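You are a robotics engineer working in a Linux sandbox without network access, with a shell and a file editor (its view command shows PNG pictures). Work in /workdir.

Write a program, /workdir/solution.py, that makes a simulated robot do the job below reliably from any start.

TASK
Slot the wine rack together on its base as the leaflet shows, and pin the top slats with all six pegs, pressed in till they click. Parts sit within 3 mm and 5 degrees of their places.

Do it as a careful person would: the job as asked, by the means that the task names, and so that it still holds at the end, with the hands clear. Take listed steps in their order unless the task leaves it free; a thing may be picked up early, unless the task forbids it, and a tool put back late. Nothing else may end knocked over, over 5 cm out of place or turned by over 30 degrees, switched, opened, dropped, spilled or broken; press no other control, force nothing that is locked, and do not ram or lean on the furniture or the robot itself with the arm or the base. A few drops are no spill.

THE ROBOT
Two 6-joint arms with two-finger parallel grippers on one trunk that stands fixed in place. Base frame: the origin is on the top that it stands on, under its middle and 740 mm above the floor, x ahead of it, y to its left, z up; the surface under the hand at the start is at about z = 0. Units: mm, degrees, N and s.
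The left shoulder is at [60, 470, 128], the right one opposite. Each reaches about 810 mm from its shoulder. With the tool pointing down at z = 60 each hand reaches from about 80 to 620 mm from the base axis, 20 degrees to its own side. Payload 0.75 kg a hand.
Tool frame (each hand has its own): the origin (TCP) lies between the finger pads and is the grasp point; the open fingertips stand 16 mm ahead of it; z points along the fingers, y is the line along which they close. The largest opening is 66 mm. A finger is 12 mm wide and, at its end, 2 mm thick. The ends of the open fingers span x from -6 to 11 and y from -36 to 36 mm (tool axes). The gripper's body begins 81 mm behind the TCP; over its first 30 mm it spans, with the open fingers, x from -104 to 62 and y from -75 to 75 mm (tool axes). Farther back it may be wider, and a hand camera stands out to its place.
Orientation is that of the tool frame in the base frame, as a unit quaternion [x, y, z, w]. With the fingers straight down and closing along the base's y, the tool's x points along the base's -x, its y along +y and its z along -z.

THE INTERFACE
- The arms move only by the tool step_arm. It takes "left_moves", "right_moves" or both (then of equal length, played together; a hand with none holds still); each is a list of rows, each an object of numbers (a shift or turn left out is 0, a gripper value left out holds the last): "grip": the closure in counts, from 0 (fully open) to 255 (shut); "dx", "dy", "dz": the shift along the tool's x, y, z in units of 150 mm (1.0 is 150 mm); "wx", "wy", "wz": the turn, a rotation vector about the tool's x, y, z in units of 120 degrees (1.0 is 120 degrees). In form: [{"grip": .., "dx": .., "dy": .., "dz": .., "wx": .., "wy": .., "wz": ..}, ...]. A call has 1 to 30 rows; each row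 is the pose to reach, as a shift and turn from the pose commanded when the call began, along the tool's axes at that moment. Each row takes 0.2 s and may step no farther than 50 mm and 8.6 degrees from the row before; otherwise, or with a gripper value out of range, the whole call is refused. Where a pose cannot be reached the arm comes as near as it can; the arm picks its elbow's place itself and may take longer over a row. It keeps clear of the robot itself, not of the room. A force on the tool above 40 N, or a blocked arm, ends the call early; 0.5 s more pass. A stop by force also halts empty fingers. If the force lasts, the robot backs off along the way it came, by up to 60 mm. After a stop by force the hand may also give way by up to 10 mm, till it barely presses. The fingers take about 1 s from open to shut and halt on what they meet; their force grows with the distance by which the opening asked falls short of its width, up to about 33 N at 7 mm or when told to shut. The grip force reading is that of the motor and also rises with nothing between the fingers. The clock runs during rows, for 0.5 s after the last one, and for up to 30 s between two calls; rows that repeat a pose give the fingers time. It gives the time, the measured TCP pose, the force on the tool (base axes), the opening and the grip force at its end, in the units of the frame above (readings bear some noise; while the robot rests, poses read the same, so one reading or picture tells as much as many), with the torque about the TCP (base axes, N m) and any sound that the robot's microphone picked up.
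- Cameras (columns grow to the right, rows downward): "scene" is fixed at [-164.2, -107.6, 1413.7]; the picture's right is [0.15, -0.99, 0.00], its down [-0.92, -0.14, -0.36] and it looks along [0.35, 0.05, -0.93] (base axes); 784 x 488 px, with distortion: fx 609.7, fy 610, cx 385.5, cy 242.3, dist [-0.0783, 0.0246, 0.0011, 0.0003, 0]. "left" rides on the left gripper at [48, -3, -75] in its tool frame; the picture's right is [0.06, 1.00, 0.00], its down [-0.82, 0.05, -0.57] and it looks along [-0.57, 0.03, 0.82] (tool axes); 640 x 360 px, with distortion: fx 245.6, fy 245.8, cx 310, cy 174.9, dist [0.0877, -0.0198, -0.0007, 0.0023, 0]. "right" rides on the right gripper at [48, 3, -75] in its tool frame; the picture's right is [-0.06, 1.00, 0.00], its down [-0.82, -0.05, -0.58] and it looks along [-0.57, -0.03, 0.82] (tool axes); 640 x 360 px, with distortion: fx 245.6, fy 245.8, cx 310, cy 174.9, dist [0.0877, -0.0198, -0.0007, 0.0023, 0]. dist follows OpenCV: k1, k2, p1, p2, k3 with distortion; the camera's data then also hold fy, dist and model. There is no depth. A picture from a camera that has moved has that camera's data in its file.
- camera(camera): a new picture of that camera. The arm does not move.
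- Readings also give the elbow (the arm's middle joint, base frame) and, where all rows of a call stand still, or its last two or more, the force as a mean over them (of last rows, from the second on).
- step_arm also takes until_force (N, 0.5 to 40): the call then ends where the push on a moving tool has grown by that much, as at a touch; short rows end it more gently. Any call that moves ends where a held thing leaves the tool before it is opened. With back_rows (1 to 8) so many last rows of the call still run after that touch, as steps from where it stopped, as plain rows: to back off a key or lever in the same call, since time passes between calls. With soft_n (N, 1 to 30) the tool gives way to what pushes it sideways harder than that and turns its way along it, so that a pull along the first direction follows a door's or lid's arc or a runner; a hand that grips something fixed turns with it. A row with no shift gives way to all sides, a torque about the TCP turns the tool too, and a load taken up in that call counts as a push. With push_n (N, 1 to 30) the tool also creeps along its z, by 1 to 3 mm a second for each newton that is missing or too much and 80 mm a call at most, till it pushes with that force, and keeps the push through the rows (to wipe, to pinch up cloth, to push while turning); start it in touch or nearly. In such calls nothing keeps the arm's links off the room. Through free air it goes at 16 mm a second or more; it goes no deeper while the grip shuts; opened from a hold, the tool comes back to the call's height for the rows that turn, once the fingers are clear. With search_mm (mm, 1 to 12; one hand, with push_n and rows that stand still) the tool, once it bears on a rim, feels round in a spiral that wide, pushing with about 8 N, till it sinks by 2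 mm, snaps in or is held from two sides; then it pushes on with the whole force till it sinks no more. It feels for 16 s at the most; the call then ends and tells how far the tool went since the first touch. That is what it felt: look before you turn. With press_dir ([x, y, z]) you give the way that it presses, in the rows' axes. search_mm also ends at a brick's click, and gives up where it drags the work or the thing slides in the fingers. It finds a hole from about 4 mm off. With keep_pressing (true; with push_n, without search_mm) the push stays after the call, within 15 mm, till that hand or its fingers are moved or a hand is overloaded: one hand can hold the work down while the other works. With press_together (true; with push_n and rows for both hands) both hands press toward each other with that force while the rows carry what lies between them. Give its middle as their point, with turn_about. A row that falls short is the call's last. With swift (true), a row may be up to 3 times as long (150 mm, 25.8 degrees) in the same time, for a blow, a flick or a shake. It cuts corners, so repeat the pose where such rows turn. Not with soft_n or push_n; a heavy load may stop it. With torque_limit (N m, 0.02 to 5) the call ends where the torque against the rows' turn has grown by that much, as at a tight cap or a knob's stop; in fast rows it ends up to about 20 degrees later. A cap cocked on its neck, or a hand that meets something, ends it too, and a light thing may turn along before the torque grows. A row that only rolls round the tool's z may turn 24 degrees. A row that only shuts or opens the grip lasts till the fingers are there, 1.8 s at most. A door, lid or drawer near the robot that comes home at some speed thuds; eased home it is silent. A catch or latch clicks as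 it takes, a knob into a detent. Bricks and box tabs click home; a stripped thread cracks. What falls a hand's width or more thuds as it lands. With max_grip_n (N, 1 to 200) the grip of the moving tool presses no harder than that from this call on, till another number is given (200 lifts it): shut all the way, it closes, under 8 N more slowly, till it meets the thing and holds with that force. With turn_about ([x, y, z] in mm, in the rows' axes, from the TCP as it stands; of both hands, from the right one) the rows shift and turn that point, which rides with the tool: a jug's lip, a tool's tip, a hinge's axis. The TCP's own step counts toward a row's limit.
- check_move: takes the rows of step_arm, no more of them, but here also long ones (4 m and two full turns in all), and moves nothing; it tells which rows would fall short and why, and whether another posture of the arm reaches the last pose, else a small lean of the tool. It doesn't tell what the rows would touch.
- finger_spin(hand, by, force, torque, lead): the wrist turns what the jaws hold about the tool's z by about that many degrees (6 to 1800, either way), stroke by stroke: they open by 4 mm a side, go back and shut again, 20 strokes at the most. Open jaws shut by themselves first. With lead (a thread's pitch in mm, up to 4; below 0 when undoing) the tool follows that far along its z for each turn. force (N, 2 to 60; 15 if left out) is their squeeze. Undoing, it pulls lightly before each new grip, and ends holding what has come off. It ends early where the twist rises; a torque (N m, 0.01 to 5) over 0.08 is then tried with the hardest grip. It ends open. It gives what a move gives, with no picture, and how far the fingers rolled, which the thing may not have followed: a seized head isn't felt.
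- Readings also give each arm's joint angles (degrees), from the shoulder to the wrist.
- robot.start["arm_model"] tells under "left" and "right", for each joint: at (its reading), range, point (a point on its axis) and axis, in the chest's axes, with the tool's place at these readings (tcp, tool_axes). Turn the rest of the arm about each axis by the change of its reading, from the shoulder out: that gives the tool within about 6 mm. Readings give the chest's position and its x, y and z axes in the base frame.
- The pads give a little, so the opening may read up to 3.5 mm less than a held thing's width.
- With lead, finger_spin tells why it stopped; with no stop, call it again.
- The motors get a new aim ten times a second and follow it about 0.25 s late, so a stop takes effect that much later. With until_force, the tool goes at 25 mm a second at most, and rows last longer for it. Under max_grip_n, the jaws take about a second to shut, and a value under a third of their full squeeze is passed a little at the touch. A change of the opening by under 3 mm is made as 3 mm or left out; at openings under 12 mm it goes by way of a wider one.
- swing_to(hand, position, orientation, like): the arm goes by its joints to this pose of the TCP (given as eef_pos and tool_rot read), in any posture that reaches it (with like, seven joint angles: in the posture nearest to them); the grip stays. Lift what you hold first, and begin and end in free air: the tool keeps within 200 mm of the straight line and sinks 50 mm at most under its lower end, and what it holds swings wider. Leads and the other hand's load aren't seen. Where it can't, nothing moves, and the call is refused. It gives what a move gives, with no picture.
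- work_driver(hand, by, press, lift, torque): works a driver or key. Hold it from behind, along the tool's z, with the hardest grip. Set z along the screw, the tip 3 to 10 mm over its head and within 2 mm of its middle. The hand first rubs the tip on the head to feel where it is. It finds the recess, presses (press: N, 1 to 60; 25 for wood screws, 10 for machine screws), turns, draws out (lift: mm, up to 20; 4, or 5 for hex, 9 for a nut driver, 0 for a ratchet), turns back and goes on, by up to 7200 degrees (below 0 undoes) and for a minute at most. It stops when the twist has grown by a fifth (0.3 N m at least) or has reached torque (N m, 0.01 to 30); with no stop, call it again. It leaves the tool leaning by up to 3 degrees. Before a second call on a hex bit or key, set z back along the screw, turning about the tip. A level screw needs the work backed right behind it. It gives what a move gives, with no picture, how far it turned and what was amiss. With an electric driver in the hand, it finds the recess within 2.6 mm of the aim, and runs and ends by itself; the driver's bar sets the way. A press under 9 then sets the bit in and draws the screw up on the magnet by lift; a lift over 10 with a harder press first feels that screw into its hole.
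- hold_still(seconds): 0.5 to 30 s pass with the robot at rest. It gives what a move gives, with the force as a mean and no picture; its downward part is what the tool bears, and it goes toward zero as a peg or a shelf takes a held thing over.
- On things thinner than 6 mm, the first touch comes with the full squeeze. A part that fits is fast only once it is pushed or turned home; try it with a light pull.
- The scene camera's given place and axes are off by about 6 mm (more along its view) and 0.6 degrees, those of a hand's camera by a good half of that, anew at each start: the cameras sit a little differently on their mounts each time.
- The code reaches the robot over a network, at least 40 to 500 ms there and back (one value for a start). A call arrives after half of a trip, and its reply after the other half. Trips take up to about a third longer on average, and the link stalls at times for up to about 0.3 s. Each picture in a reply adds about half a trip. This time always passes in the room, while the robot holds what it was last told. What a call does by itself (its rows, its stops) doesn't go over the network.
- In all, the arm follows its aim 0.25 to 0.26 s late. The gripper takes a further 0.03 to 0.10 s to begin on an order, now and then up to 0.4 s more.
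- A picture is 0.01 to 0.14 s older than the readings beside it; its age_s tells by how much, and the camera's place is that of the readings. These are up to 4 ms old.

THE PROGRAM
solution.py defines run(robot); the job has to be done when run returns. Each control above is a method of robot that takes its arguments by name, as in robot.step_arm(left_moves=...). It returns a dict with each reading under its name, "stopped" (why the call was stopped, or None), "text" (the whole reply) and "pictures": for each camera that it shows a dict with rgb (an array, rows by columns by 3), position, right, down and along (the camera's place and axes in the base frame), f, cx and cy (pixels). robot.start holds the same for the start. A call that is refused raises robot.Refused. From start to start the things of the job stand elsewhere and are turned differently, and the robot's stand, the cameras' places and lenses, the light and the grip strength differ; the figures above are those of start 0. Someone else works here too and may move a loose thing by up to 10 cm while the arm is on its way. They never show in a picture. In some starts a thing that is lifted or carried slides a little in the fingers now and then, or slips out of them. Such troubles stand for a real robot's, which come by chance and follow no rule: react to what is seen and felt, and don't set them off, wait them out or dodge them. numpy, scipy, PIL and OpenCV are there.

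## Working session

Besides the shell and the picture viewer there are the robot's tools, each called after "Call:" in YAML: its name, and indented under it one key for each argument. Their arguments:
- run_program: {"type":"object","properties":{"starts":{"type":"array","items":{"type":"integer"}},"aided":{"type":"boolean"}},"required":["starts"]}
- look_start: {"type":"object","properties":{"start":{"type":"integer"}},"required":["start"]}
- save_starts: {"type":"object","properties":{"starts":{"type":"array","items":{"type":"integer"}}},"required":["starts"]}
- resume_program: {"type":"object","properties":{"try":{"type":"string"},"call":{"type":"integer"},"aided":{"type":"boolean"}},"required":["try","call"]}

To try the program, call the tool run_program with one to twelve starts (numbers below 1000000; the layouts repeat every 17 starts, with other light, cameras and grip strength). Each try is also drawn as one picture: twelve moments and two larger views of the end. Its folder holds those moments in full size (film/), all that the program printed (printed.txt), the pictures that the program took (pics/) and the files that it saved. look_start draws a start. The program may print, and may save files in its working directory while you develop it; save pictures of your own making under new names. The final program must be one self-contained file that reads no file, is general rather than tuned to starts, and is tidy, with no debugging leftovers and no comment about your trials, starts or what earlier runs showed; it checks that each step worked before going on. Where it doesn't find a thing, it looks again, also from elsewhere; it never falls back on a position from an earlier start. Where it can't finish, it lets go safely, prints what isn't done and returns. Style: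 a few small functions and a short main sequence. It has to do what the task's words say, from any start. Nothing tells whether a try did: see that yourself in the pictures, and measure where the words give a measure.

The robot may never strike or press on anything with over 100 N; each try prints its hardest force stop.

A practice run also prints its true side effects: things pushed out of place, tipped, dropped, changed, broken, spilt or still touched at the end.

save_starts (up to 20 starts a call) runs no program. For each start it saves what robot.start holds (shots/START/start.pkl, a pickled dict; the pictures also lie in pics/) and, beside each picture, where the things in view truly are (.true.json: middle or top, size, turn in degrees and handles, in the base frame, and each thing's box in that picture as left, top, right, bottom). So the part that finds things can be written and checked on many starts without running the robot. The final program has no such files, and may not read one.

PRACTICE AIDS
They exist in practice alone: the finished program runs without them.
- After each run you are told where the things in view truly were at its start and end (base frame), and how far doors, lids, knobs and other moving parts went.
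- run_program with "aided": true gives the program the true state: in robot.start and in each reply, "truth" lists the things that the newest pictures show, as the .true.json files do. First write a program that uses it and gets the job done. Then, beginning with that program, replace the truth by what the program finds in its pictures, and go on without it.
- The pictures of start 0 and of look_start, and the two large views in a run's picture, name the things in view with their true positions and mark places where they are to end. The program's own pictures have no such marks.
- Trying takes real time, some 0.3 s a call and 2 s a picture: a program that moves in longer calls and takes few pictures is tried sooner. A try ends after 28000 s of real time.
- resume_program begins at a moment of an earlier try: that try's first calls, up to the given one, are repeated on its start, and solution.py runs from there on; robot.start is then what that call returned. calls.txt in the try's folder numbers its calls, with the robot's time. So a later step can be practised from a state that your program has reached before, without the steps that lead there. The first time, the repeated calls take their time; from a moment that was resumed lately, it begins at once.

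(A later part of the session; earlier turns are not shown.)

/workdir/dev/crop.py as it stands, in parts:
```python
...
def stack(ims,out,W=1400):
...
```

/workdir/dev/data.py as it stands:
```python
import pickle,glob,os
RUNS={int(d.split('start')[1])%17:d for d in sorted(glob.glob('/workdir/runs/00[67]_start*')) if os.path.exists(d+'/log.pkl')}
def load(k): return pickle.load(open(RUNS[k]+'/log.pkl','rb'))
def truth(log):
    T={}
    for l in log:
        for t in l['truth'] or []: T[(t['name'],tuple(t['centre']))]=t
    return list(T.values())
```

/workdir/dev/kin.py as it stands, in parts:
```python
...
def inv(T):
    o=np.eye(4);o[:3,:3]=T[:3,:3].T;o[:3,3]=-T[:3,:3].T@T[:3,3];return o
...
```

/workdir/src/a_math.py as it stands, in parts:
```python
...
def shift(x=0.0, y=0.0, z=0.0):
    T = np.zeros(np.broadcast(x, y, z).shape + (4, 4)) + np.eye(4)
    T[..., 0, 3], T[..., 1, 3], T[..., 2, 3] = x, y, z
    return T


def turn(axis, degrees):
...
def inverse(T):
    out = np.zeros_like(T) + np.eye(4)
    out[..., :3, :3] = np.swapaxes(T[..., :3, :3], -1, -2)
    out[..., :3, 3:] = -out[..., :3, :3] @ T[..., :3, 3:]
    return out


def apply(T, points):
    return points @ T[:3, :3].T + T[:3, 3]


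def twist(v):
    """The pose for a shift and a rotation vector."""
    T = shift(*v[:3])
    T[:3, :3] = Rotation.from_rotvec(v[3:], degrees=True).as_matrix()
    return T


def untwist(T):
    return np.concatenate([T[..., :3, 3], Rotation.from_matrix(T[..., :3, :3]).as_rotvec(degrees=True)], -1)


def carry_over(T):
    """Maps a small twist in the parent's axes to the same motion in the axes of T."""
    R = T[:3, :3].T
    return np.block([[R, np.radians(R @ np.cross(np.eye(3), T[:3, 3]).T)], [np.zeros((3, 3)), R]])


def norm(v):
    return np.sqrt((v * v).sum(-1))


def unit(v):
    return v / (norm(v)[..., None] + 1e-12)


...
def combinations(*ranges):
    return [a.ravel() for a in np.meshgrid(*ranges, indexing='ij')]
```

View /workdir/v/m.png

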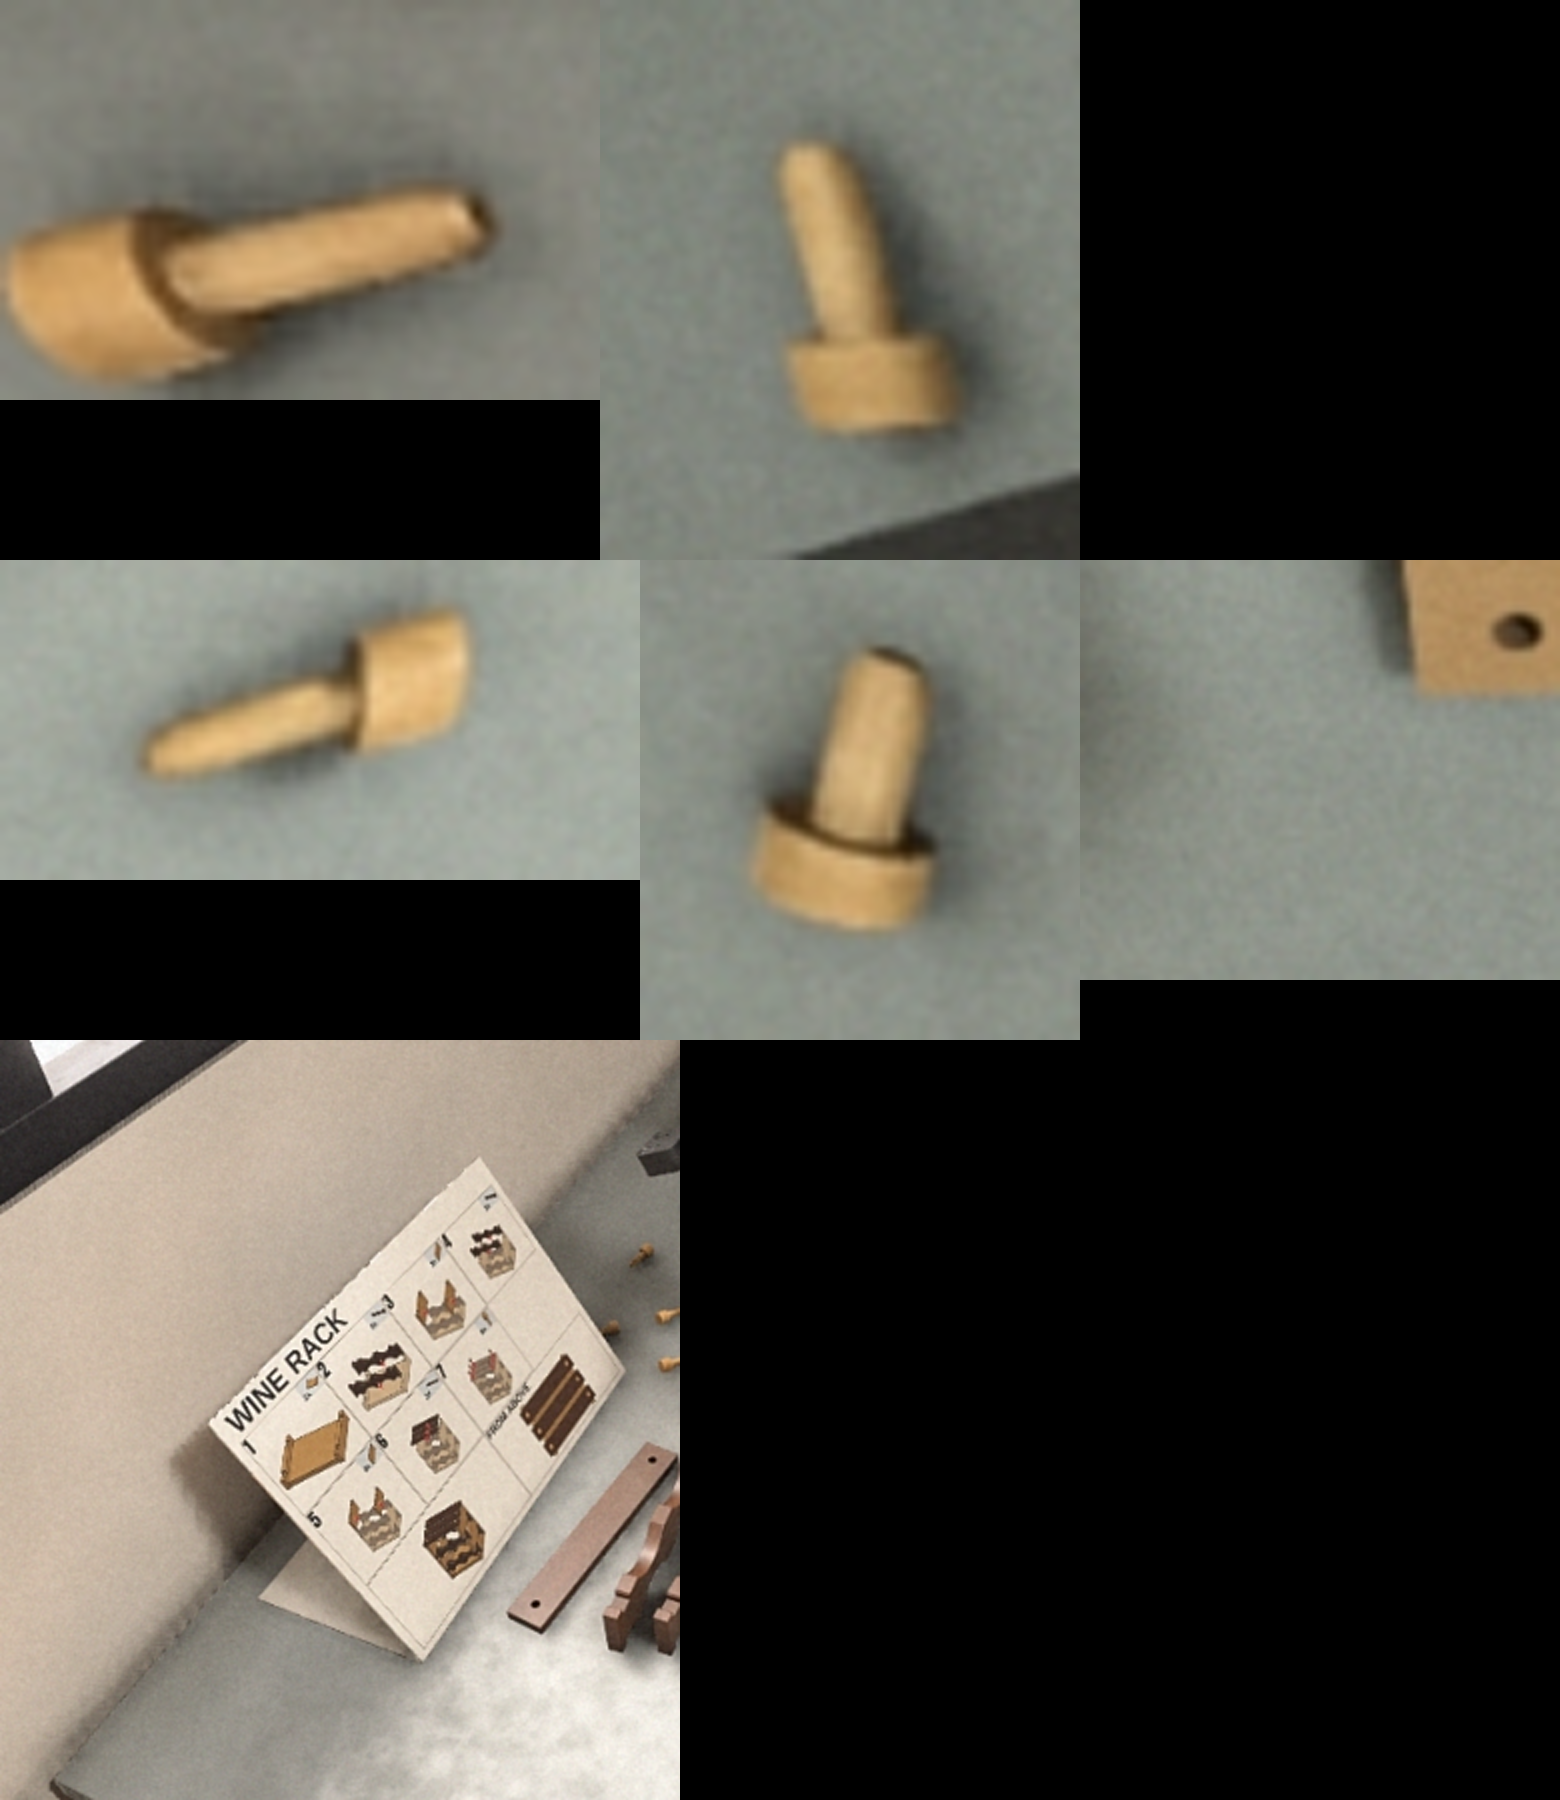

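```bash
cd /workdir && cat > src/b_shapes.py <<'E'
# ---------------------------------------------------------------- shapes
# An edge sample is a row of: point, tangent, the normals of its two faces, length.

class Hull:
    """A convex solid."""

    def __init__(self, corners):
        corners = np.array(corners, float)
        self.planes = np.unique(ConvexHull(corners).equations.round(4), axis=0)
        self.low, self.high, self.T = corners.min(0), corners.max(0), np.eye(4)

    def distance(self, points):
        return (points @ self.planes[:, :3].T + self.planes[:, 3]).max(-1)


class Prism:
    """An anticlockwise outline in x and z, swept along y."""

    def __init__(self, outline, thickness, T=np.eye(4)):
        flat = np.array(outline, float)
        self.corners, self.half, self.T = np.insert(flat, 1, 0, axis=1), thickness / 2, T
        self.low, self.high = self.corners.min(0) - [0, self.half, 0], self.corners.max(0) + [0, self.half, 0]
        mask = np.zeros(np.ceil(np.ptp(flat, axis=0)[::-1] * 2).astype(int) + 9, np.uint8)
        cv2.fillPoly(mask, [np.round(((flat - flat.min(0)) * 2 + 4) * 16).astype(np.int32)], 1, shift=4)
        outside, inside = (cv2.distanceTransform(m, cv2.DIST_L2, 5) for m in (1 - mask, mask))
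        self.field = (outside - inside + mask) / 2

    def distance(self, points):
        nearest = np.clip(points, self.low, self.high)
        cell = ((nearest - self.low) * 2 + 4.5).astype(int)
        flat = self.field[cell[..., 2], cell[..., 0]] + norm((points - nearest)[..., ::2])
        return np.maximum(flat, np.abs(points[..., 1]) - self.half)

    def edges(self, step):
        sides = np.roll(self.corners, -1, 0) - self.corners
        across = np.array([0, 1.0, 0])
        normals, rows = np.cross(across, unit(sides)), []
        for k, (corner, side) in enumerate(zip(self.corners, sides)):
            for face in (across, -across):
                rows += line_samples(corner + self.half * face, side, normals[k], face, step)
            rows += line_samples(corner - self.half * across, 2 * self.half * across, normals[k], normals[k - 1], step)
        rows = np.array(rows)
        rows[:, :12] = (rows[:, :12].reshape(-1, 3) @ self.T[:3, :3].T).reshape(-1, 12)
        rows[:, :3] += self.T[:3, 3]
        return rows


def line_samples(start, run, normal, other_normal, step):
    count = max(1, round(norm(run) / step))
    return [np.r_[start + run * (k + 0.5) / count, unit(run), normal, other_normal, norm(run) / count]
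            for k in range(count)]


def lathe_edges(profile, x=0.0, y=0.0, sides=20):
    """Edges of a profile of (radius, z) turned about a vertical axis."""
    points = np.insert(np.array(profile, float), 1, 0, axis=1)
    runs = np.diff(points, axis=0)
    normals, rows = np.cross([0, 1.0, 0], unit(runs)), []
    for k in range(sides):
        R, before, after = (turn('z', 360 * (k + d) / sides)[:3, :3] for d in (0, -0.5, 0.5))
        for i in range(1, len(runs)):
            rows.append(np.r_[R @ points[i], R[:, 1], R @ normals[i - 1], R @ normals[i],
                              2 * np.pi * points[i, 0] / sides])
            if runs[i, 2] > 0:
                rows += line_samples(R @ points[i], R @ runs[i], before @ normals[i], after @ normals[i], 2.5)
    return np.array(rows) + np.r_[x, y, np.zeros(11)]


def hole_edges(x, y, z, radius):
    return lathe_edges([(radius + 1, z), (radius, z), (radius, z - 1)], x, y, 14)


def round_hull(profile):
    return Hull([(r * np.cos(a), r * np.sin(a), z) for r, z in profile for a in np.arange(12) * np.pi / 6])


def box_hull(low, high):
    return Hull(np.stack(combinations(*zip(low, high)), 1))


def notch(x, width=16.0, depth=8.0):
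    """A chamfered cut, as (x, depth) from right to left."""
    half = [(width / 2 + 2, 0), (width / 2, 2), (width / 2, depth)]
    return [(x + a, d) for a, d in half] + [(x - a, d) for a, d in half[::-1]]


def scallop(x, radius=38.4, depth=18.1):
    angles = np.linspace(1, -1, 9) * np.arccos(1 - depth / radius)
    return list(zip(x + radius * np.sin(angles), depth - radius + radius * np.cos(angles)))


def plank(length, height, thickness, top=(), bottom=(), T=np.eye(4)):
    half = length / 2
    outline = [(-half, 0)] + [(-x, d) for x, d in bottom] + [(half, 0), (half, height)]
    return Prism(outline + [(x, height - d) for x, d in top] + [(-half, height)], thickness, T)


LIGHT, DARK, PAPER = range(3)
HALF_SPAN, RAIL_GAP, SLAT_PITCH = 105.0, 58.0, 56.0


class Kind:
    """What the parts of one sort share: shape, colour, and how they rest on the table."""

    def __init__(self, name, colour, solids, extra_edges=(), rest=np.eye(4), step=5.0):
        self.name, self.colour, self.solids, self.rest = name, colour, solids, rest
        self.edges = np.vstack([s.edges(step) for s in solids if isinstance(s, Prism)] + list(extra_edges))
        self.low, self.high = self.edges[:, :3].min(0), self.edges[:, :3].max(0)
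        self.middle = (self.low + self.high) / 2

    def distance(self, points):
        return np.min([s.distance(apply(inverse(s.T), points)) for s in self.solids], 0)


BOARD_CUTS = notch(RAIL_GAP) + notch(-RAIL_GAP)
RAIL_CUTS = notch(HALF_SPAN) + scallop(44) + scallop(-44) + notch(-HALF_SPAN)
GROOVES = [p for k in (1, 0, -1) for p in notch(k * SLAT_PITCH, 40.6, 3)]
PEG_SHAFT, PEG_HEAD = [(2.5, 0), (4, 5), (4, 28)], [(8, 28), (8, 38)]

BASE = Kind('base', LIGHT, [plank(195, 15.5, 160)] + [
    plank(170, 36, 15, BOARD_CUTS, T=shift(x) @ turn('z', 90)) for x in (-HALF_SPAN, HALF_SPAN)])
RAIL = Kind('rail', DARK, [plank(250, 56, 15, RAIL_CUTS, RAIL_CUTS)])
NOTCHED = Kind('notched board', LIGHT, [plank(170, 76, 15, BOARD_CUTS, BOARD_CUTS)])
DRILLED = Kind('drilled board', LIGHT, [plank(170, 76, 15, GROOVES, BOARD_CUTS)],
               [hole_edges(k * SLAT_PITCH, 0, 73, 4.0) for k in (-1, 0, 1)])
SLAT = Kind('slat', DARK, [plank(250, 12, 40)], [hole_edges(x, 0, 12, 4.3) for x in (-HALF_SPAN, HALF_SPAN)])
PEG = Kind('peg', LIGHT, [round_hull(PEG_SHAFT), round_hull(PEG_HEAD)],
           [lathe_edges([(0, 0)] + PEG_SHAFT + PEG_HEAD + [(0, 38)])], rest=shift(-18.7, 0, 3.0) @ turn('y', 80))
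HOLDER = Kind('peg holder', LIGHT, [plank(124, 22, 68)])
LEAFLET = Kind('leaflet', PAPER, [plank(420, 326, 3, T=shift(0, 0, 1) @ turn('x', -36))], step=12)


E
cat > src/c_arm.py <<'E'
# ---------------------------------------------------------------- arms

UPPER_ARM, ELBOW_OFFSET, FOREARM, HAND = 300.0, 60.0, 300.0, 199.7
JOINT_AXES = (2, 1, 1, 2, 1, 2)
LOWEST = np.array([-150, -75, 9, -168, 14, -168.0])
HIGHEST = np.array([150, 66, 165, 168, 122, 168.0])
OPEN = 66.0

FINGER_CORNERS = [(side * x, y, z) for side in (-1, 1) for x, y, z in (
    (5.5, 0, 16), (5.5, 2, 16), (15.5, 26, -34), (24, 28, -48), (31, 0, -57), (24, 28, -60), (20, 35, -81), (18, 0, -81))]
FINGERS = [Hull(np.array(FINGER_CORNERS) * [1, side, 1]) for side in (1, -1)]
LINK_BOXES = [
    (0, (-55, -60, -70), (55, 60, 30)),
    (1, (-20, -25, 0), (20, 25, 300)),
    (2, (-80, -55, -25), (25, 55, 60)),
    (2, (-20, -28, 60), (20, 28, 170)),
    (3, (-28, -35, -130), (28, 35, 22)),
    (4, (-25, -32, 0), (45, 32, 70)),
    (5, (-35, -25, -132), (25, 25, -105)),
    (5, (-22, -76, -115), (22, 76, -81)),
    (5, (22, -10, -92), (63, 10, -70)),
    (5, (-105, -24, -140), (-35, 24, -85))]
LINKS = [(frame, box_hull(low, high)) for frame, low, high in LINK_BOXES]


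def chain(q):
    """The six link frames, seen from the shoulder; the last is the tool."""
    F = [turn('z', q[..., 0])]
    F.append(F[-1] @ turn('y', q[..., 1]))
    F.append(F[-1] @ shift(ELBOW_OFFSET, 0, UPPER_ARM) @ turn('y', q[..., 2]))
    F.append(F[-1] @ shift(0, 0, FOREARM) @ turn('z', q[..., 3]))
    F.append(F[-1] @ turn('y', q[..., 4]))
    F.append(F[-1] @ turn('z', q[..., 5]) @ shift(0, 0, HAND))
    return F


def unchain(T):
    """Joint angles for tool poses seen from the shoulder; NaN where they are too far."""
    wrist = T[..., :3, 3] - HAND * T[..., :3, 2]
    upper, kink = np.hypot(UPPER_ARM, ELBOW_OFFSET), np.arctan2(ELBOW_OFFSET, UPPER_ARM)
    cosine = (norm(wrist) ** 2 - upper ** 2 - FOREARM ** 2) / (2 * upper * FOREARM)
    bend = np.arccos(np.where(np.abs(cosine) <= 1, cosine, np.nan))
    raised = (np.arctan2(norm(wrist[..., :2]), wrist[..., 2]) - kink
              - np.arctan2(FOREARM * np.sin(bend), upper + FOREARM * np.cos(bend)))
    waist, shoulder, elbow = np.degrees([np.arctan2(wrist[..., 1], wrist[..., 0]), raised, bend + kink])
    M = inverse(turn('z', waist) @ turn('y', shoulder + elbow)) @ T
    hand = np.degrees([np.arctan2(M[..., 1, 2], M[..., 0, 2]), np.arccos(np.clip(M[..., 2, 2], -1, 1)),
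                       np.arctan2(M[..., 2, 1], -M[..., 2, 0])])
    return np.stack([waist, shoulder, elbow, *hand], -1)


def picture_pose(picture):
    T = shift(*picture['position'])
    T[:3, :3] = Rotation.from_matrix(np.array([picture[k] for k in ('right', 'down', 'along')]).T).as_matrix()
    return T


class Arm:
    """One arm with its camera, and what has been learnt about its true geometry."""
    DOUBT = np.r_[[3.0] * 6, 5, 5, 5, 0.4, 0.4, 0.01, 3, 3, 5, 0.5, 0.5, 0.5]

    def __init__(self, name, side, start):
        self.name, self.side = name, side
        self.shoulder = self.root = shift(60, 470 * side, 128)
        self.offset = np.zeros(6)
        self.read(start)
        self.given_mount = self.mount = inverse(self.as_read(self.q)) @ picture_pose(start['pictures'][name])
        self.aim, self.bias, self.load = self.q, np.zeros(6), None

    def read(self, reply):
        T = shift(*reply[self.name + '_eef_pos'])
        T[:3, :3] = Rotation.from_quat(reply[self.name + '_tool_rot']).as_matrix()
        self.q = unchain(inverse(self.shoulder) @ T)
        self.width = reply[self.name + '_width']

    def as_read(self, q):
        return self.shoulder @ chain(q)[5]

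    def frames(self, q):
        return [self.root @ F for F in chain(q + self.offset)]

    def pose(self):
        return self.frames(self.q)[5]

    def solve(self, T):
        """The joint readings that truly put the tool at T; NaN where it cannot get."""
        q = unchain(inverse(self.root) @ T) - self.offset
        return np.where(np.all((q > LOWEST) & (q < HIGHEST), -1)[..., None], q, np.nan)

    def solids(self, q=None):
        F = self.frames(self.q if q is None else q)
        fingers = [(hull, F[5] @ shift(0, side * self.width / 2)) for hull, side in zip(FINGERS, (1, -1))]
        return fingers + [(hull, F[k]) for k, hull in LINKS]

    def posture_at(self, picture):
        return unchain(inverse(self.shoulder) @ picture_pose(picture) @ inverse(self.given_mount))

    def camera(self, q):
        """The camera's pose, and how it changes with the unknowns."""
        F = self.frames(q)
        T = F[5] @ self.mount
        joints = [carry_over(inverse(f) @ T)[:, 3 + axis] for f, axis in zip(F, JOINT_AXES)]
        return T, np.c_[np.array(joints).T, carry_over(inverse(self.root) @ T), np.eye(6)]

    def nudge(self, step):
        self.offset = self.offset + step[:6]
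        self.root, self.mount = self.root @ twist(step[6:12]), self.mount @ twist(step[12:])


class SceneCamera:
    DOUBT = np.array([6, 6, 12, 0.6, 0.6, 0.6])
    name = 'scene'

    def __init__(self, start):
        self.T = picture_pose(start['pictures']['scene'])

    def posture_at(self, picture):
        return None

    def camera(self, q):
        return self.T, np.eye(6)

    def nudge(self, step):
        self.T = self.T @ twist(step)


E
cat > src/d_vision.py <<'E'
# ---------------------------------------------------------------- seeing

def lookup(image, pixels):
    flat = pixels.reshape(-1, pixels.shape[-2], 2).astype(np.float32)
    found = cv2.remap(image, flat, None, cv2.INTER_LINEAR, borderMode=cv2.BORDER_REPLICATE)
    return found.reshape(pixels.shape[:-1] + image.shape[2:])


def ramp(value, low, high):
    return np.clip((value - low) / (high - low), 0, 1)


def hidden(eye, points, solids, margin=0.0):
    """Tells which points lie behind any of the posed solids."""
    out, along = np.zeros(len(points), bool), 0.02 + 0.96 * np.linspace(0, 1, 12) ** 1.5
    for solid, T in solids:
        into = inverse(T @ solid.T)
        p = apply(into, points)
        ray = apply(into, eye) - p + 1e-9
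        a, b = (solid.low - margin - p) / ray, (solid.high + margin - p) / ray
        near, far = np.minimum(a, b), np.maximum(a, b)
        enter = np.maximum(np.maximum(near[:, 0], near[:, 1]), np.maximum(near[:, 2], 0))
        leave = np.minimum(np.minimum(far[:, 0], far[:, 1]), np.minimum(far[:, 2], 1))
        i = np.flatnonzero((leave > enter) & ~out)
        if len(i):
            t = enter[i, None] + (leave - enter)[i, None] * along
            out[i] = solid.distance(p[i, None] + t[..., None] * ray[i, None]).min(1) < margin - 0.1
    return out


class Part:
    DOUBT = np.zeros(6)

    def __init__(self, kind):
        self.kind, self.T, self.seated, self.fit = kind, None, False, (0.0, 0.0)

    def solids(self):
        return [(solid, self.T) for solid in self.kind.solids]

    def middle(self):
        return apply(self.T, self.kind.middle)

    def nudge(self, step):
        self.T = self.T @ twist(step)


class Sight:
    """A picture with its camera model."""
    DOUBT = np.array([0.3, 0.3, 0.3, 0.06, 0.06, 0.06])

    def __init__(self, owner, picture, arms):
        self.owner, self.q = owner, owner.posture_at(picture)
        self.postures = [(arm, arm.q) for arm in arms]
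        self.focal = np.array([picture['f'], picture['fy']], np.float32)
        self.centre = np.array([picture['cx'], picture['cy']], np.float32)
        self.distortion = [float(k) for k in picture['dist'][:4]]
        self.image = cv2.GaussianBlur(picture['rgb'].astype(np.float32), (0, 0), 0.6)
        self.size, self.wobble = np.array(self.image.shape[1::-1]), np.eye(4)
        self.nudge(np.zeros(6))

    def nudge(self, step):
        self.wobble = self.wobble @ twist(step)
        T, self.leverage = self.owner.camera(self.q)
        self.T = T @ self.wobble

    def pixels(self, local):
        depth = np.maximum(local[..., 2], 1)
        x, y = local[..., 0] / depth, local[..., 1] / depth
        k1, k2, p1, p2 = self.distortion
        r = np.minimum(x * x + y * y, 2.6)
        a, xy = 1 + r * (k1 + k2 * r), 2 * x * y
        return np.stack([x * a + p1 * xy + p2 * (r + 2 * x * x),
                         y * a + p2 * xy + p1 * (r + 2 * y * y)], -1) * self.focal + self.centre

    def project(self, points):
        return self.pixels(apply(inverse(self.T).astype(points.dtype), points))

    def shows(self, pixels, border=3):
        u, v = pixels[..., 0], pixels[..., 1]
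        return (u > border) & (v > border) & (u < self.size[0] - 1 - border) & (v < self.size[1] - 1 - border)

    def table_colours(self):
        x, y = combinations(np.arange(150, 550, 10.0), np.arange(-550, 551, 10.0))
        pixels = self.project(np.c_[x, y, 0 * x])
        colours = lookup(self.image, pixels)[self.shows(pixels)]
        return colours[(colours[:, 1] > 70) & (colours[:, 1] < 220)]

    def classify(self, table):
        """Maps how much each pixel looks like light wood, dark wood, paper and bare table."""
        smooth = cv2.GaussianBlur(self.image, (0, 0), 0.7)
        red, green, blue = cv2.split(cv2.log((smooth + 10) / (table + 10).astype(np.float32)))
        redness, yellowness = red - green, green - blue
        wood, lit = ramp(redness, 0.07, 0.14), ramp(green, -0.9, -0.65)
        light = ramp(yellowness - 0.85 * redness, -0.05, 0.03)
        paper = (1 - wood) * ramp(green, 0.1, 0.3)
        self.classes = cv2.merge([wood * light, wood * (1 - light), paper, (1 - wood) * lit])

    def trace(self, parts, others=()):
        """For each part, the edge samples that this camera can see."""
        facing = [self.facing_edges(part) for part in parts]
        points = np.vstack([apply(p.T, E[:, :3] + 0.4 * unit(E[:, 6:9] + E[:, 9:12])) for p, E in zip(parts, facing)])
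        eye = self.T[:3, 3]
        robot = [s for arm, q in self.postures for s in arm.solids(q) if s[0].distance(apply(inverse(s[1]), eye)) > 4]
        clear = ~hidden(eye, points, robot, 1.5)
        clear[clear] = ~hidden(eye, points[clear], [s for part in [*parts, *others] for s in part.solids()])
        groups = np.split(clear, np.cumsum([len(E) for E in facing])[:-1])
        return [Trace(self, part, E[keep]) for part, E, keep in zip(parts, facing, groups) if keep.sum() > 3]

    def facing_edges(self, part):
        E, A = part.kind.edges, inverse(self.T) @ part.T
        view = unit(inverse(A)[:3, 3] - E[:, :3])
        one, other = (view * E[:, 6:9]).sum(1), (view * E[:, 9:12]).sum(1)
        outline = (one > 0) != (other > 0)
        crease = ((E[:, 6:9] * E[:, 9:12]).sum(1) < 0.8) & (np.minimum(one, other) > 0.1)
        local = apply(A, E[:, :3])
        return np.c_[E, outline][(outline | crease) & (local[:, 2] > 20) & self.shows(self.pixels(local))]


class Trace:
    """The visible edges of one part in one picture."""

    def __init__(self, sight, part, edges):
        self.sight, self.part, self.edges = sight, part, edges
        self.outline, self.matched = edges[:, 13], 0.0
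        self.place()

    def place(self):
        E, pixels = self.edges, self.sight.pixels
        self.A = inverse(self.sight.T) @ self.part.T
        self.local, R = apply(self.A, E[:, :3]), self.A[:3, :3].T
        self.at = pixels(self.local)
        along = pixels(self.local + 0.5 * E[:, 3:6] @ R) - self.at
        outward = pixels(self.local + 0.2 * (E[:, 6:9] + E[:, 9:12]) @ R) - self.at
        normal = unit(along)[:, ::-1] * [1, -1]
        self.normal = normal * np.where((outward * normal).sum(1) < 0, -1, 1)[:, None]
        self.weight = np.minimum(norm(along) * E[:, 12] / 2, 1.5)

    def evidence(self, moves, reach, most=120):
        """How well the edges would lie on the picture after each of these moves in the camera's axes."""
        pick = slice(None, None, 1 + len(self.edges) // most)
        moves = moves.astype(np.float32)
        at = self.sight.pixels(self.local[pick].astype(np.float32) @ np.swapaxes(moves[:, :3, :3], 1, 2)
                               + moves[:, None, :3, 3])
        step = (reach * self.normal[pick]).astype(np.float32)
        layers = np.dstack([self.sight.image, self.sight.classes[..., self.part.kind.colour]])
        inner, outer = lookup(layers, at - step), lookup(layers, at + step)
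        change = np.abs(inner - outer) @ np.float32([1, 1, 1, 0])
        score = inner[..., 3] * change / (change + 60) + (inner[..., 3] - outer[..., 3]) * self.outline[pick]
        return (score * self.sight.shows(at, 0)) @ self.weight[pick] * pick.step

    def match(self, spread):
        """Distances to the nearest fitting edges in the picture, and how clear those are."""
        reach = int(np.ceil(2.5 * spread)) + 3
        steps = np.arange(-reach, reach + 1)
        normal = self.normal[:, None]
        line, beside = self.at[:, None] + steps[:, None] * normal, 1.2 * normal[..., ::-1] * [-1, 1]
        colours = sum(lookup(self.sight.image, line + k * beside) for k in (-1, 0, 1)) / 3
        slope = norm(colours[:, 2:] - colours[:, :-2])
        contrast = (slope / ((colours[:, 2:] + colours[:, :-2]).sum(2) / 4 + 40))[:, 1:-1] ** 2
        inside = lookup(self.sight.classes, line[:, 2:-2] - 2 * normal)[..., self.part.kind.colour]
        peak = (slope[:, 1:-1] >= slope[:, :-2]) & (slope[:, 1:-1] > slope[:, 2:])
        clarity = contrast / (contrast + 0.01) * (0.15 + 0.85 * inside) * peak
        best = (clarity * np.exp(-0.5 * (steps[2:-2] / (spread + 0.5)) ** 2)).argmax(1)
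        row = np.arange(len(best))
        a, m, c = slope[row, best], slope[row, best + 1], slope[row, best + 2]
        fine = np.clip(0.5 * (a - c) / np.minimum(a - 2 * m + c, -1e-6), -0.5, 0.5)
        return steps[2:-2][best] + fine, clarity[row, best]

    def equations(self, spread):
        """Normal equations for a small twist of the part in its own axes."""
        self.place()
        error, clarity = self.match(spread)
        weight = self.weight * clarity / (1 + (error / (0.6 * spread)) ** 2)
        self.matched = self.weight @ ((np.abs(error) < 1) * ramp(clarity, 0.05, 0.3))
        moved = self.sight.pixels(self.local + 0.1 * self.A[:3, :3].T[:, None])
        slope = 10 * ((moved - self.at) * self.normal).sum(2).T
        J = np.c_[slope, np.radians(np.cross(self.edges[:, :3], slope))]
        return J.T * weight @ J, J.T @ (weight * error)


def best_twist(score, covariance, reaches, samples=400):
    """Searches the likely twists for the one that scores best, at ever finer scales."""
    random, best = np.random.default_rng(0), np.zeros(6)
    for reach in reaches:
        twists = best + random.multivariate_normal(np.zeros(6), covariance, samples, method='eigh')
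        twists[0] = best
        moves = shift(*twists[:, :3].T)
        moves[:, :3, :3] = Rotation.from_rotvec(twists[:, 3:], degrees=True).as_matrix()
        order = np.argsort(-score(moves, reach))
        best = twists[order[0]]
        spread = twists[order[:samples // 25]] - best
        covariance = spread.T @ spread / len(spread) + 0.02 * covariance
    return best


class Belief:
    """A Kalman filter over the cameras' true geometry and the poses of all parts."""

    def __init__(self, things):
        ends = np.cumsum([len(thing.DOUBT) for thing in things])
        self.slots = {thing: np.arange(end - len(thing.DOUBT), end) for thing, end in zip(things, ends)}
        self.P = np.zeros((ends[-1], ends[-1]))
        for thing in things:
            self.forget(thing, np.diag(thing.DOUBT ** 2))

    def covariance(self, thing):
        return self.P[np.ix_(self.slots[thing], self.slots[thing])]

    def forget(self, thing, covariance):
        i = self.slots[thing]
        self.P[i], self.P[:, i] = 0, 0
        self.P[np.ix_(i, i)] = covariance + 1e-5 * np.eye(len(i))

    def loosen(self, parts, doubt, frame):
        """Allows for the parts having moved together by about doubt, in the axes of frame."""
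        G = np.zeros((len(self.P), 6))
        for part in parts:
            G[self.slots[part]] = carry_over(inverse(frame) @ part.T) * doubt
        self.P += G @ G.T

    def update(self, traces, spreads, keep=True):
        """Fits everything to the traced edges; with keep, the filter also grows surer."""
        sights = list(dict.fromkeys(trace.sight for trace in traces))
        known = len(self.P)
        slots = {**self.slots, **{s: known + 6 * k + np.arange(6) for k, s in enumerate(sights)}}
        prior = np.diag(np.r_[np.zeros(known), np.tile(Sight.DOUBT ** -2, len(sights))])
        prior[:known, :known] = np.linalg.inv(self.P)
        total = np.r_[np.zeros(known), np.ravel([untwist(s.wobble) for s in sights])]
        for spread in spreads:
            H, b = prior.copy(), -prior @ total
            for trace in traces:
                h, g = trace.equations(spread)
                back = -carry_over(trace.A)
                J = np.c_[np.eye(6), back, back @ trace.sight.leverage] / spread
                i = np.r_[slots[trace.part], slots[trace.sight], slots[trace.sight.owner]]
                H[np.ix_(i, i)] += J.T @ h @ J
                b[i] += J.T @ g / spread
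            step = np.linalg.solve(H, b)
            total += step
            for thing, i in slots.items():
                if getattr(thing, 'T', True) is not None:
                    thing.nudge(step[i])
        if keep:
            self.P = np.linalg.inv(H)[:known, :known]
            self.P = (self.P + self.P.T) / 2


def agreement(traces):
    """The share of these edges that was found in the pictures, and their amount."""
    amount = sum(trace.weight.sum() for trace in traces)
    return sum(trace.matched for trace in traces) / (amount + 1e-9), amount


E
cat > build.py <<'E'
import glob,sys
src=''.join(open(f).read() for f in sorted(glob.glob('/workdir/src/[a-y]_*.py'))).rstrip()+'\n'
open('/workdir/dev/rack.py','w').write(src)
if len(sys.argv)>1:
    extra=''.join(open(f).read() for f in sys.argv[1:] if f!='final')
    open('/workdir/solution.py','w').write(src+extra)
E
python3 build.py; cd dev; python3 -c "
import time;t=time.time()
from rack import *
print(time.time()-t,[len(k.edges) for k in (BASE,RAIL,NOTCHED,DRILLED,SLAT,PEG,HOLDER,LEAFLET)])
print(RAIL.edges[:3].round(2)); print(PEG.edges[:4].round(2)); print(hole_edges(0,0,0,4)[:2].round(2))
T=twist(np.array([10,20,30,20,-10,40.]));v=np.array([.1,.2,-.1,.01,.02,-.03])
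print(untwist(inverse(T)@twist(v)@T),carry_over(T)@v)
q=np.array([10,20,70,30,60,-40.]);print(unchain(chain(q)[5]))
"
```

```text
0.41984033584594727 [740, 488, 300, 366, 268, 400, 172, 252]
[[-122.5    7.5    0.     1.     0.     0.     0.     0.    -1.     0.
     1.     0.     5. ]
 [-117.5    7.5    0.     1.     0.     0.     0.     0.    -1.     0.
     1.     0.     5. ]
 [-122.5   -7.5    0.     1.     0.     0.     0.     0.    -1.     0.
    -1.     0.     5. ]]
[[ 2.5   0.    0.    0.    1.    0.    0.    0.   -1.    0.96  0.   -0.29
   0.79]
 [ 2.88  0.    1.25  0.29  0.    0.96  0.95 -0.15 -0.29  0.95  0.15 -0.29
   2.61]
 [ 3.62  0.    3.75  0.29  0.    0.96  0.95 -0.15 -0.29  0.95  0.15 -0.29
   2.61]
 [ 4.    0.    5.    0.    1.    0.    0.96  0.   -0.29  1.    0.    0.
   1.26]]
[[ 4.    0.    0.    0.    1.    0.    0.    0.    1.   -1.    0.    0.
   1.8 ]
 [ 3.6   1.74  0.   -0.43  0.9   0.    0.    0.    1.   -0.9  -0.43  0.
   1.8 ]]
[ 1.77237067e-01  3.00680138e-02 -1.68016131e-01  1.13293280e-02
  1.80726113e-05 -3.56601458e-02] [ 1.77243654e-01  3.00712832e-02 -1.68014037e-01  1.13293280e-02
  1.80726113e-05 -3.56601458e-02]
[ 10.  20.  70.  30.  60. -40.]
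```

```bash
cd /workdir && cat > src/e_find.py <<'E'
# ---------------------------------------------------------------- finding parts on the table

CELL, CORNER, CELLS = 3.0, np.array([-12.0, -720.0]), (272, 496)
ON_TABLE = np.array([1, 1, 0.01, 0.005, 0.005, 0.6])


def unexplained(sight, known):
    """The picture's class maps without what the known parts account for."""
    classes = sight.classes.copy()
    for part in known:
        local = apply(inverse(sight.T) @ part.T, part.kind.edges[::3, :3])
        if (local[:, 2] > 30).all():
            mask = np.zeros(classes.shape[:2], np.uint8)
            outline = cv2.convexHull(np.round(sight.pixels(local)).astype(np.int32))
            cv2.polylines(cv2.fillConvexPoly(mask, outline, 1), [outline], True, 1, 4)
            classes[mask > 0, :4 if part.kind is LEAFLET else 3] = 0
    return classes


def votes(sights, maps, colour, level):
    """From -1 to 1 for each cell at this height: is it filled with this colour, as seen from all sides?"""
    x, y = np.meshgrid(*((np.arange(n // 4) * 4 + 1.5) * CELL + c for n, c in zip(CELLS, CORNER)))
    total = np.zeros(CELLS[::-1] + (4,), np.float32)
    for sight, classes in zip(sights, maps):
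        pixels = sight.project(np.dstack([x, y, 0 * x + level]).astype(np.float32))
        total += cv2.remap(classes, cv2.resize(pixels, CELLS), None, cv2.INTER_LINEAR)
    against = total[..., 3] - total[..., PAPER] * (colour == PAPER)
    return (total[..., colour] - against) / (total[..., 0] + total[..., 1] + total[..., 3] + 0.7)


def stencils(kind, rest):
    """For a few heights, weights that reward the part's section and punish the space round it."""
    reach = int(norm(apply(rest, kind.edges[:, :3])[:, :2]).max() / CELL) + 6
    x, y = np.meshgrid(*[np.arange(-reach, reach + 1) * CELL] * 2)
    if kind is LEAFLET:
        inside, near = (np.abs(x) < 210) & (np.abs(y - 15) < 15), (np.abs(x) < 240) & (np.abs(y) < 30)
        return [(0.0, np.float32(inside / inside.sum() - (near & ~inside) / (near & ~inside).sum()))]
    top = apply(rest, kind.edges[:, :3])[:, 2].max()
    levels = (0.35 * top, 0.8 * top, top + 22)
    distances = [kind.distance(apply(inverse(rest), np.dstack([x, y, 0 * x + z]))) for z in levels]
    near = cv2.dilate(np.uint8(distances[0] < 0), np.ones((9, 9), np.uint8)) > 0
    out = []
    for level, distance in zip(levels, distances):
        inside, ring = distance < 0, near & (distance > 3)
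        weights = inside / max(inside.sum(), 1) - 0.5 * ring / ring.sum()
        out.append((level, np.float32(weights * (0.4 if inside.any() else 0.2) * 1.4)))
    return out


def candidates(sights, known, kind, rest):
    """Likely poses of a part of this kind on the table, best first, with their scores."""
    maps = [unexplained(sight, known) for sight in sights]
    layers = [(votes(sights, maps, kind.colour, level), weights) for level, weights in stencils(kind, rest)]
    headings = {PEG: range(0, 360, 15), LEAFLET: range(-130, -49, 3)}.get(kind, range(0, 180, 3))
    best, best_heading = np.full(CELLS[::-1], -9, np.float32), np.zeros(CELLS[::-1])
    for heading in headings:
        score = 0
        for layer, weights in layers:
            M = cv2.getRotationMatrix2D((len(weights) // 2,) * 2, -heading, 1)
            score += cv2.filter2D(layer, -1, cv2.warpAffine(weights, M, weights.shape), borderType=cv2.BORDER_CONSTANT)
        best_heading[score > best] = heading
        best = np.maximum(best, score)
    j, i = np.nonzero((best == cv2.dilate(best, np.ones((7, 7), np.uint8))) & (best > 0.05))
    order = np.argsort(-best[j, i])[:40]
    return [(best[b, a], shift(*(CORNER + CELL * np.array([a, b]))) @ turn('z', best_heading[b, a]) @ rest)
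            for a, b in zip(i[order], j[order])]


def overlap(part, others):
    """How deep the part reaches into any of the others."""
    points = apply(part.T, part.kind.edges[::2, :3])
    return max([-other.kind.distance(apply(inverse(other.T), points)).min() for other in others], default=-99)


class Scene:
    """The parts, the cameras, and what is believed about them."""

    def __init__(self, start):
        self.arms = [Arm('left', 1, start), Arm('right', -1, start)]
        self.overview = SceneCamera(start)
        self.parts = [Part(kind) for kind, count in (
            (BASE, 1), (LEAFLET, 1), (DRILLED, 2), (NOTCHED, 2), (HOLDER, 1), (RAIL, 4), (SLAT, 3), (PEG, 6))
            for _ in range(count)]
        self.base, self.table_colour = self.parts[0], {}
        self.belief = Belief([*self.arms, self.overview, *self.parts])

    def known(self, but=()):
        return [part for part in self.parts if part.T is not None and part not in but]

    def set_down(self, part, T, doubt):
        """Takes the part to be resting at about T."""
        part.T = T
        self.belief.forget(part, 0)
        self.belief.loosen([part], doubt * ON_TABLE, shift(*part.middle()))

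    def traces(self, sights, parts):
        return [trace for sight in sights for trace in sight.trace(parts, self.known(parts))]

    def realign(self, part, sights, reaches):
        """Moves a doubtful part to where it fits these pictures best."""
        traces = self.traces(sights, [part])
        traces = sorted(traces, key=lambda trace: -trace.weight.sum())[:5]
        if traces:
            part.nudge(best_twist(lambda moves, reach: sum(
                t.evidence(t.A @ moves @ inverse(t.A), reach) for t in traces), self.belief.covariance(part), reaches, 250))

    def learn_colours(self, sights):
        for owner in (*self.arms, self.overview):
            colours = np.vstack([sight.table_colours() for sight in sights if sight.owner is owner])
            redness = colours[:, 0] / colours[:, 1]
            self.table_colour[owner] = np.median(colours[redness < np.percentile(redness, 50)], 0)
        for sight in sights:
            sight.classify(self.table_colour[sight.owner])

    def calibrate(self, sights):
        """Learns the cameras' true poses from the base alone; tells in how many pictures it fitted."""
        fitted = []
        for sight in sorted(sights, key=lambda s: (s.owner is not self.overview, -agreement(s.trace([self.base]))[1])):
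            sight.nudge(np.zeros(6))
            traces = sight.trace([self.base])
            if agreement(traces)[1] < 40:
                continue
            before = [(thing, dict(vars(thing))) for thing in (self.belief, self.base, sight, *self.arms, self.overview)]
            J = np.c_[carry_over(inverse(traces[0].A)), -sight.leverage]
            i = np.r_[self.belief.slots[self.base], self.belief.slots[sight.owner]]
            doubt = J @ self.belief.P[np.ix_(i, i)] @ J.T
            sight.nudge(untwist(inverse(twist(best_twist(traces[0].evidence, 1.5 * doubt, (12, 8, 5, 3, 2))))))
            traces = sight.trace([self.base])
            self.belief.update(traces, (3, 2, 2, 1.5, 1, 1))
            if agreement(traces)[0] > 0.4:
                fitted.append(sight.owner)
            else:
                for thing, state in before:
                    vars(thing).update(state)
        for sight in sights:
            sight.nudge(np.zeros(6))
        return min(fitted.count(arm) for arm in self.arms)

    def place_missing(self, sights, rejected):
        """Puts each missing part on the best free candidate."""
        for kind in dict.fromkeys(part.kind for part in self.parts if part.T is None):
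            found = iter(candidates(sights, self.known(), kind, kind.rest))
            for part in [p for p in self.parts if p.kind is kind and p.T is None]:
                for score, T in found:
                    self.set_down(part, T, 3.0)
                    if overlap(part, self.known([part])) < 4 and not any(
                            k is kind and norm(part.middle() - at) < 12 for k, at in rejected):
                        self.realign(part, sights, (4, 2.5, 1.5))
                        part.score = score
                        break
                else:
                    part.T = None
        
    def sort_boards(self, sights):
        """Tells the drilled boards from the notched ones by their top edges."""
        boards = [part for part in self.known() if part.kind in (NOTCHED, DRILLED)]

        def fit(part, kind):
            guess = Part(kind)
            guess.T = part.T
            traces = [trace for sight in sights for trace in sight.trace([guess], self.known([part]))]
            for trace in traces:
                trace.equations(1)
            return agreement(traces)[0]

        self.pref = sorted(round(fit(part, NOTCHED) - fit(part, DRILLED), 2) for part in boards)
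        kinds = [part.kind for part in boards]
        for part, kind in zip(sorted(boards, key=lambda p: fit(p, NOTCHED) - fit(p, DRILLED)), kinds):
            part.kind = kind


E
python3 build.py; cat > dev/viz.py <<'E'
from rack import *
def draw(sight,traces,scale=1,box=None):
    x0,y0,x1,y1=box or (0,0,*sight.size)
    im=cv2.resize(np.clip(sight.image,0,255).astype(np.uint8)[y0:y1,x0:x1,::-1],None,fx=scale,fy=scale,interpolation=cv2.INTER_CUBIC)
    for t in traces:
        if t.sight is sight:
            t.place();e,c=t.match(1)
            for u,a,b in zip(t.at,e,c):
                cv2.circle(im,tuple(np.round((u-[x0,y0]+.5)*scale-.5).astype(int)),int(scale>=2),(0,255,0) if abs(a)<1 and b>.15 else (255,0,0),-1)
    return im
def sheet(ims,cols,out='/workdir/v/m.png'):
    h=max(i.shape[0] for i in ims);w=max(i.shape[1] for i in ims)
    ims=[np.pad(i,((0,h-i.shape[0]),(0,w-i.shape[1]),(0,0))) for i in ims]
    while len(ims)%cols: ims.append(ims[0]*0)
    cv2.imwrite(out,np.vstack([np.hstack(ims[i:i+cols]) for i in range(0,len(ims),cols)]))
E
cat > dev/d1.py <<'E'
import os;os.environ['OMP_NUM_THREADS']=os.environ['OPENBLAS_NUM_THREADS']='1'
from viz import *
from data import *
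import sys,time
np.set_printoptions(precision=1,suppress=True,linewidth=200)
NAMES={'wine rack base':BASE,'scalloped rail':RAIL,'notched side board':NOTCHED,'drilled side board':DRILLED,'top slat':SLAT,'oak peg':PEG}
def setup(k,use=range(10)):
    log=load(k);start=dict(log[0]['o'],pictures=log[0]['pics']);S=Scene(start);sights=[]
    own={o.name:o for o in (*S.arms,S.overview)}
    for n,l in enumerate(log[:10]):
        for a in S.arms: a.read(l['o'])
        sights+=[Sight(own[c],p,S.arms) for c,p in l['pics'].items() if n in use or c=='scene']
    S.learn_colours(sights)
    return S,sights,truth(log)
def compare(S,T):
    A=np.array([t['centre'][:2] for t in T if NAMES.get(t['name'])]);out=[]
    for t in T:
        k=NAMES.get(t['name'])
        if k:
            c=[p for p in S.known() if p.kind is k]
            if not c: out.append((k.name,999,999));continue
            p=min(c,key=lambda p:norm(p.middle()[:2]-t['centre'][:2]));out.append((k.name,*(p.middle()[:2]-t['centre'][:2])))
    d=np.array([o[1:] for o in out]);m=np.median(d,0)
    return m,[(o[0],a.round()) for o,a,e in zip(out,A,d) if norm(e-m)>6]
if __name__=='__main__':
  for k in map(int,sys.argv[1:]):
    t0=time.time();S,sights,T=setup(k)
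    c=candidates(sights,[],BASE,BASE.rest);S.set_down(S.base,c[0][1],15)
    b=[t for t in T if 'base' in t['name']][0]
    e=S.base.middle()-b['centre'];n=S.calibrate(sights);t1=time.time()
    S.place_missing(sights,[]);t2=time.time()
    tr=S.traces(sights,S.known());S.belief.update(tr,(2,1.5,1),keep=False);S.sort_boards(sights)
    tr=S.traces(sights,S.known());S.belief.update(tr,(1,1))
    print(k,'base',np.round([x[0] for x in c[:2]],2),e,n,*compare(S,T),S.pref,'%.1f %.1f %.1f'%(t1-t0,t2-t1,time.time()-t2))
    print('    ',' '.join('%s%.2f/%.2f'%(p.kind.name[0],getattr(p,'score',0),agreement([t for t in tr if t.part is p])[0]) for p in S.known()))
  sheet([draw(s,tr) for s in sights[3:15]],3)
E
cd dev; python3 d1.py 0
```

```text
0 base [0.5 0.5] [  12. -113.    0.] 6 [-3.3 -9.4] [('rail', array([ 87., 217.])), ('rail', array([368., 327.])), ('rail', array([280., 294.])), ('slat', array([  94., -207.]))] [np.float64(-0.21), np.float64(0.01), np.float64(0.25), np.float64(0.29)] 2.6 9.7 2.4
     b0.00/0.82 l0.75/0.03 n0.78/0.78 d0.74/0.84 d0.75/0.66 n0.69/0.81 p1.02/0.80 r1.03/0.78 r0.98/0.72 r0.97/0.82 r0.93/0.81 s1.36/0.77 s1.32/0.93 s1.21/0.74 p1.36/0.69 p1.32/0.61 p1.32/0.69 p1.27/0.69 p1.19/0.68 p1.16/0.29
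```

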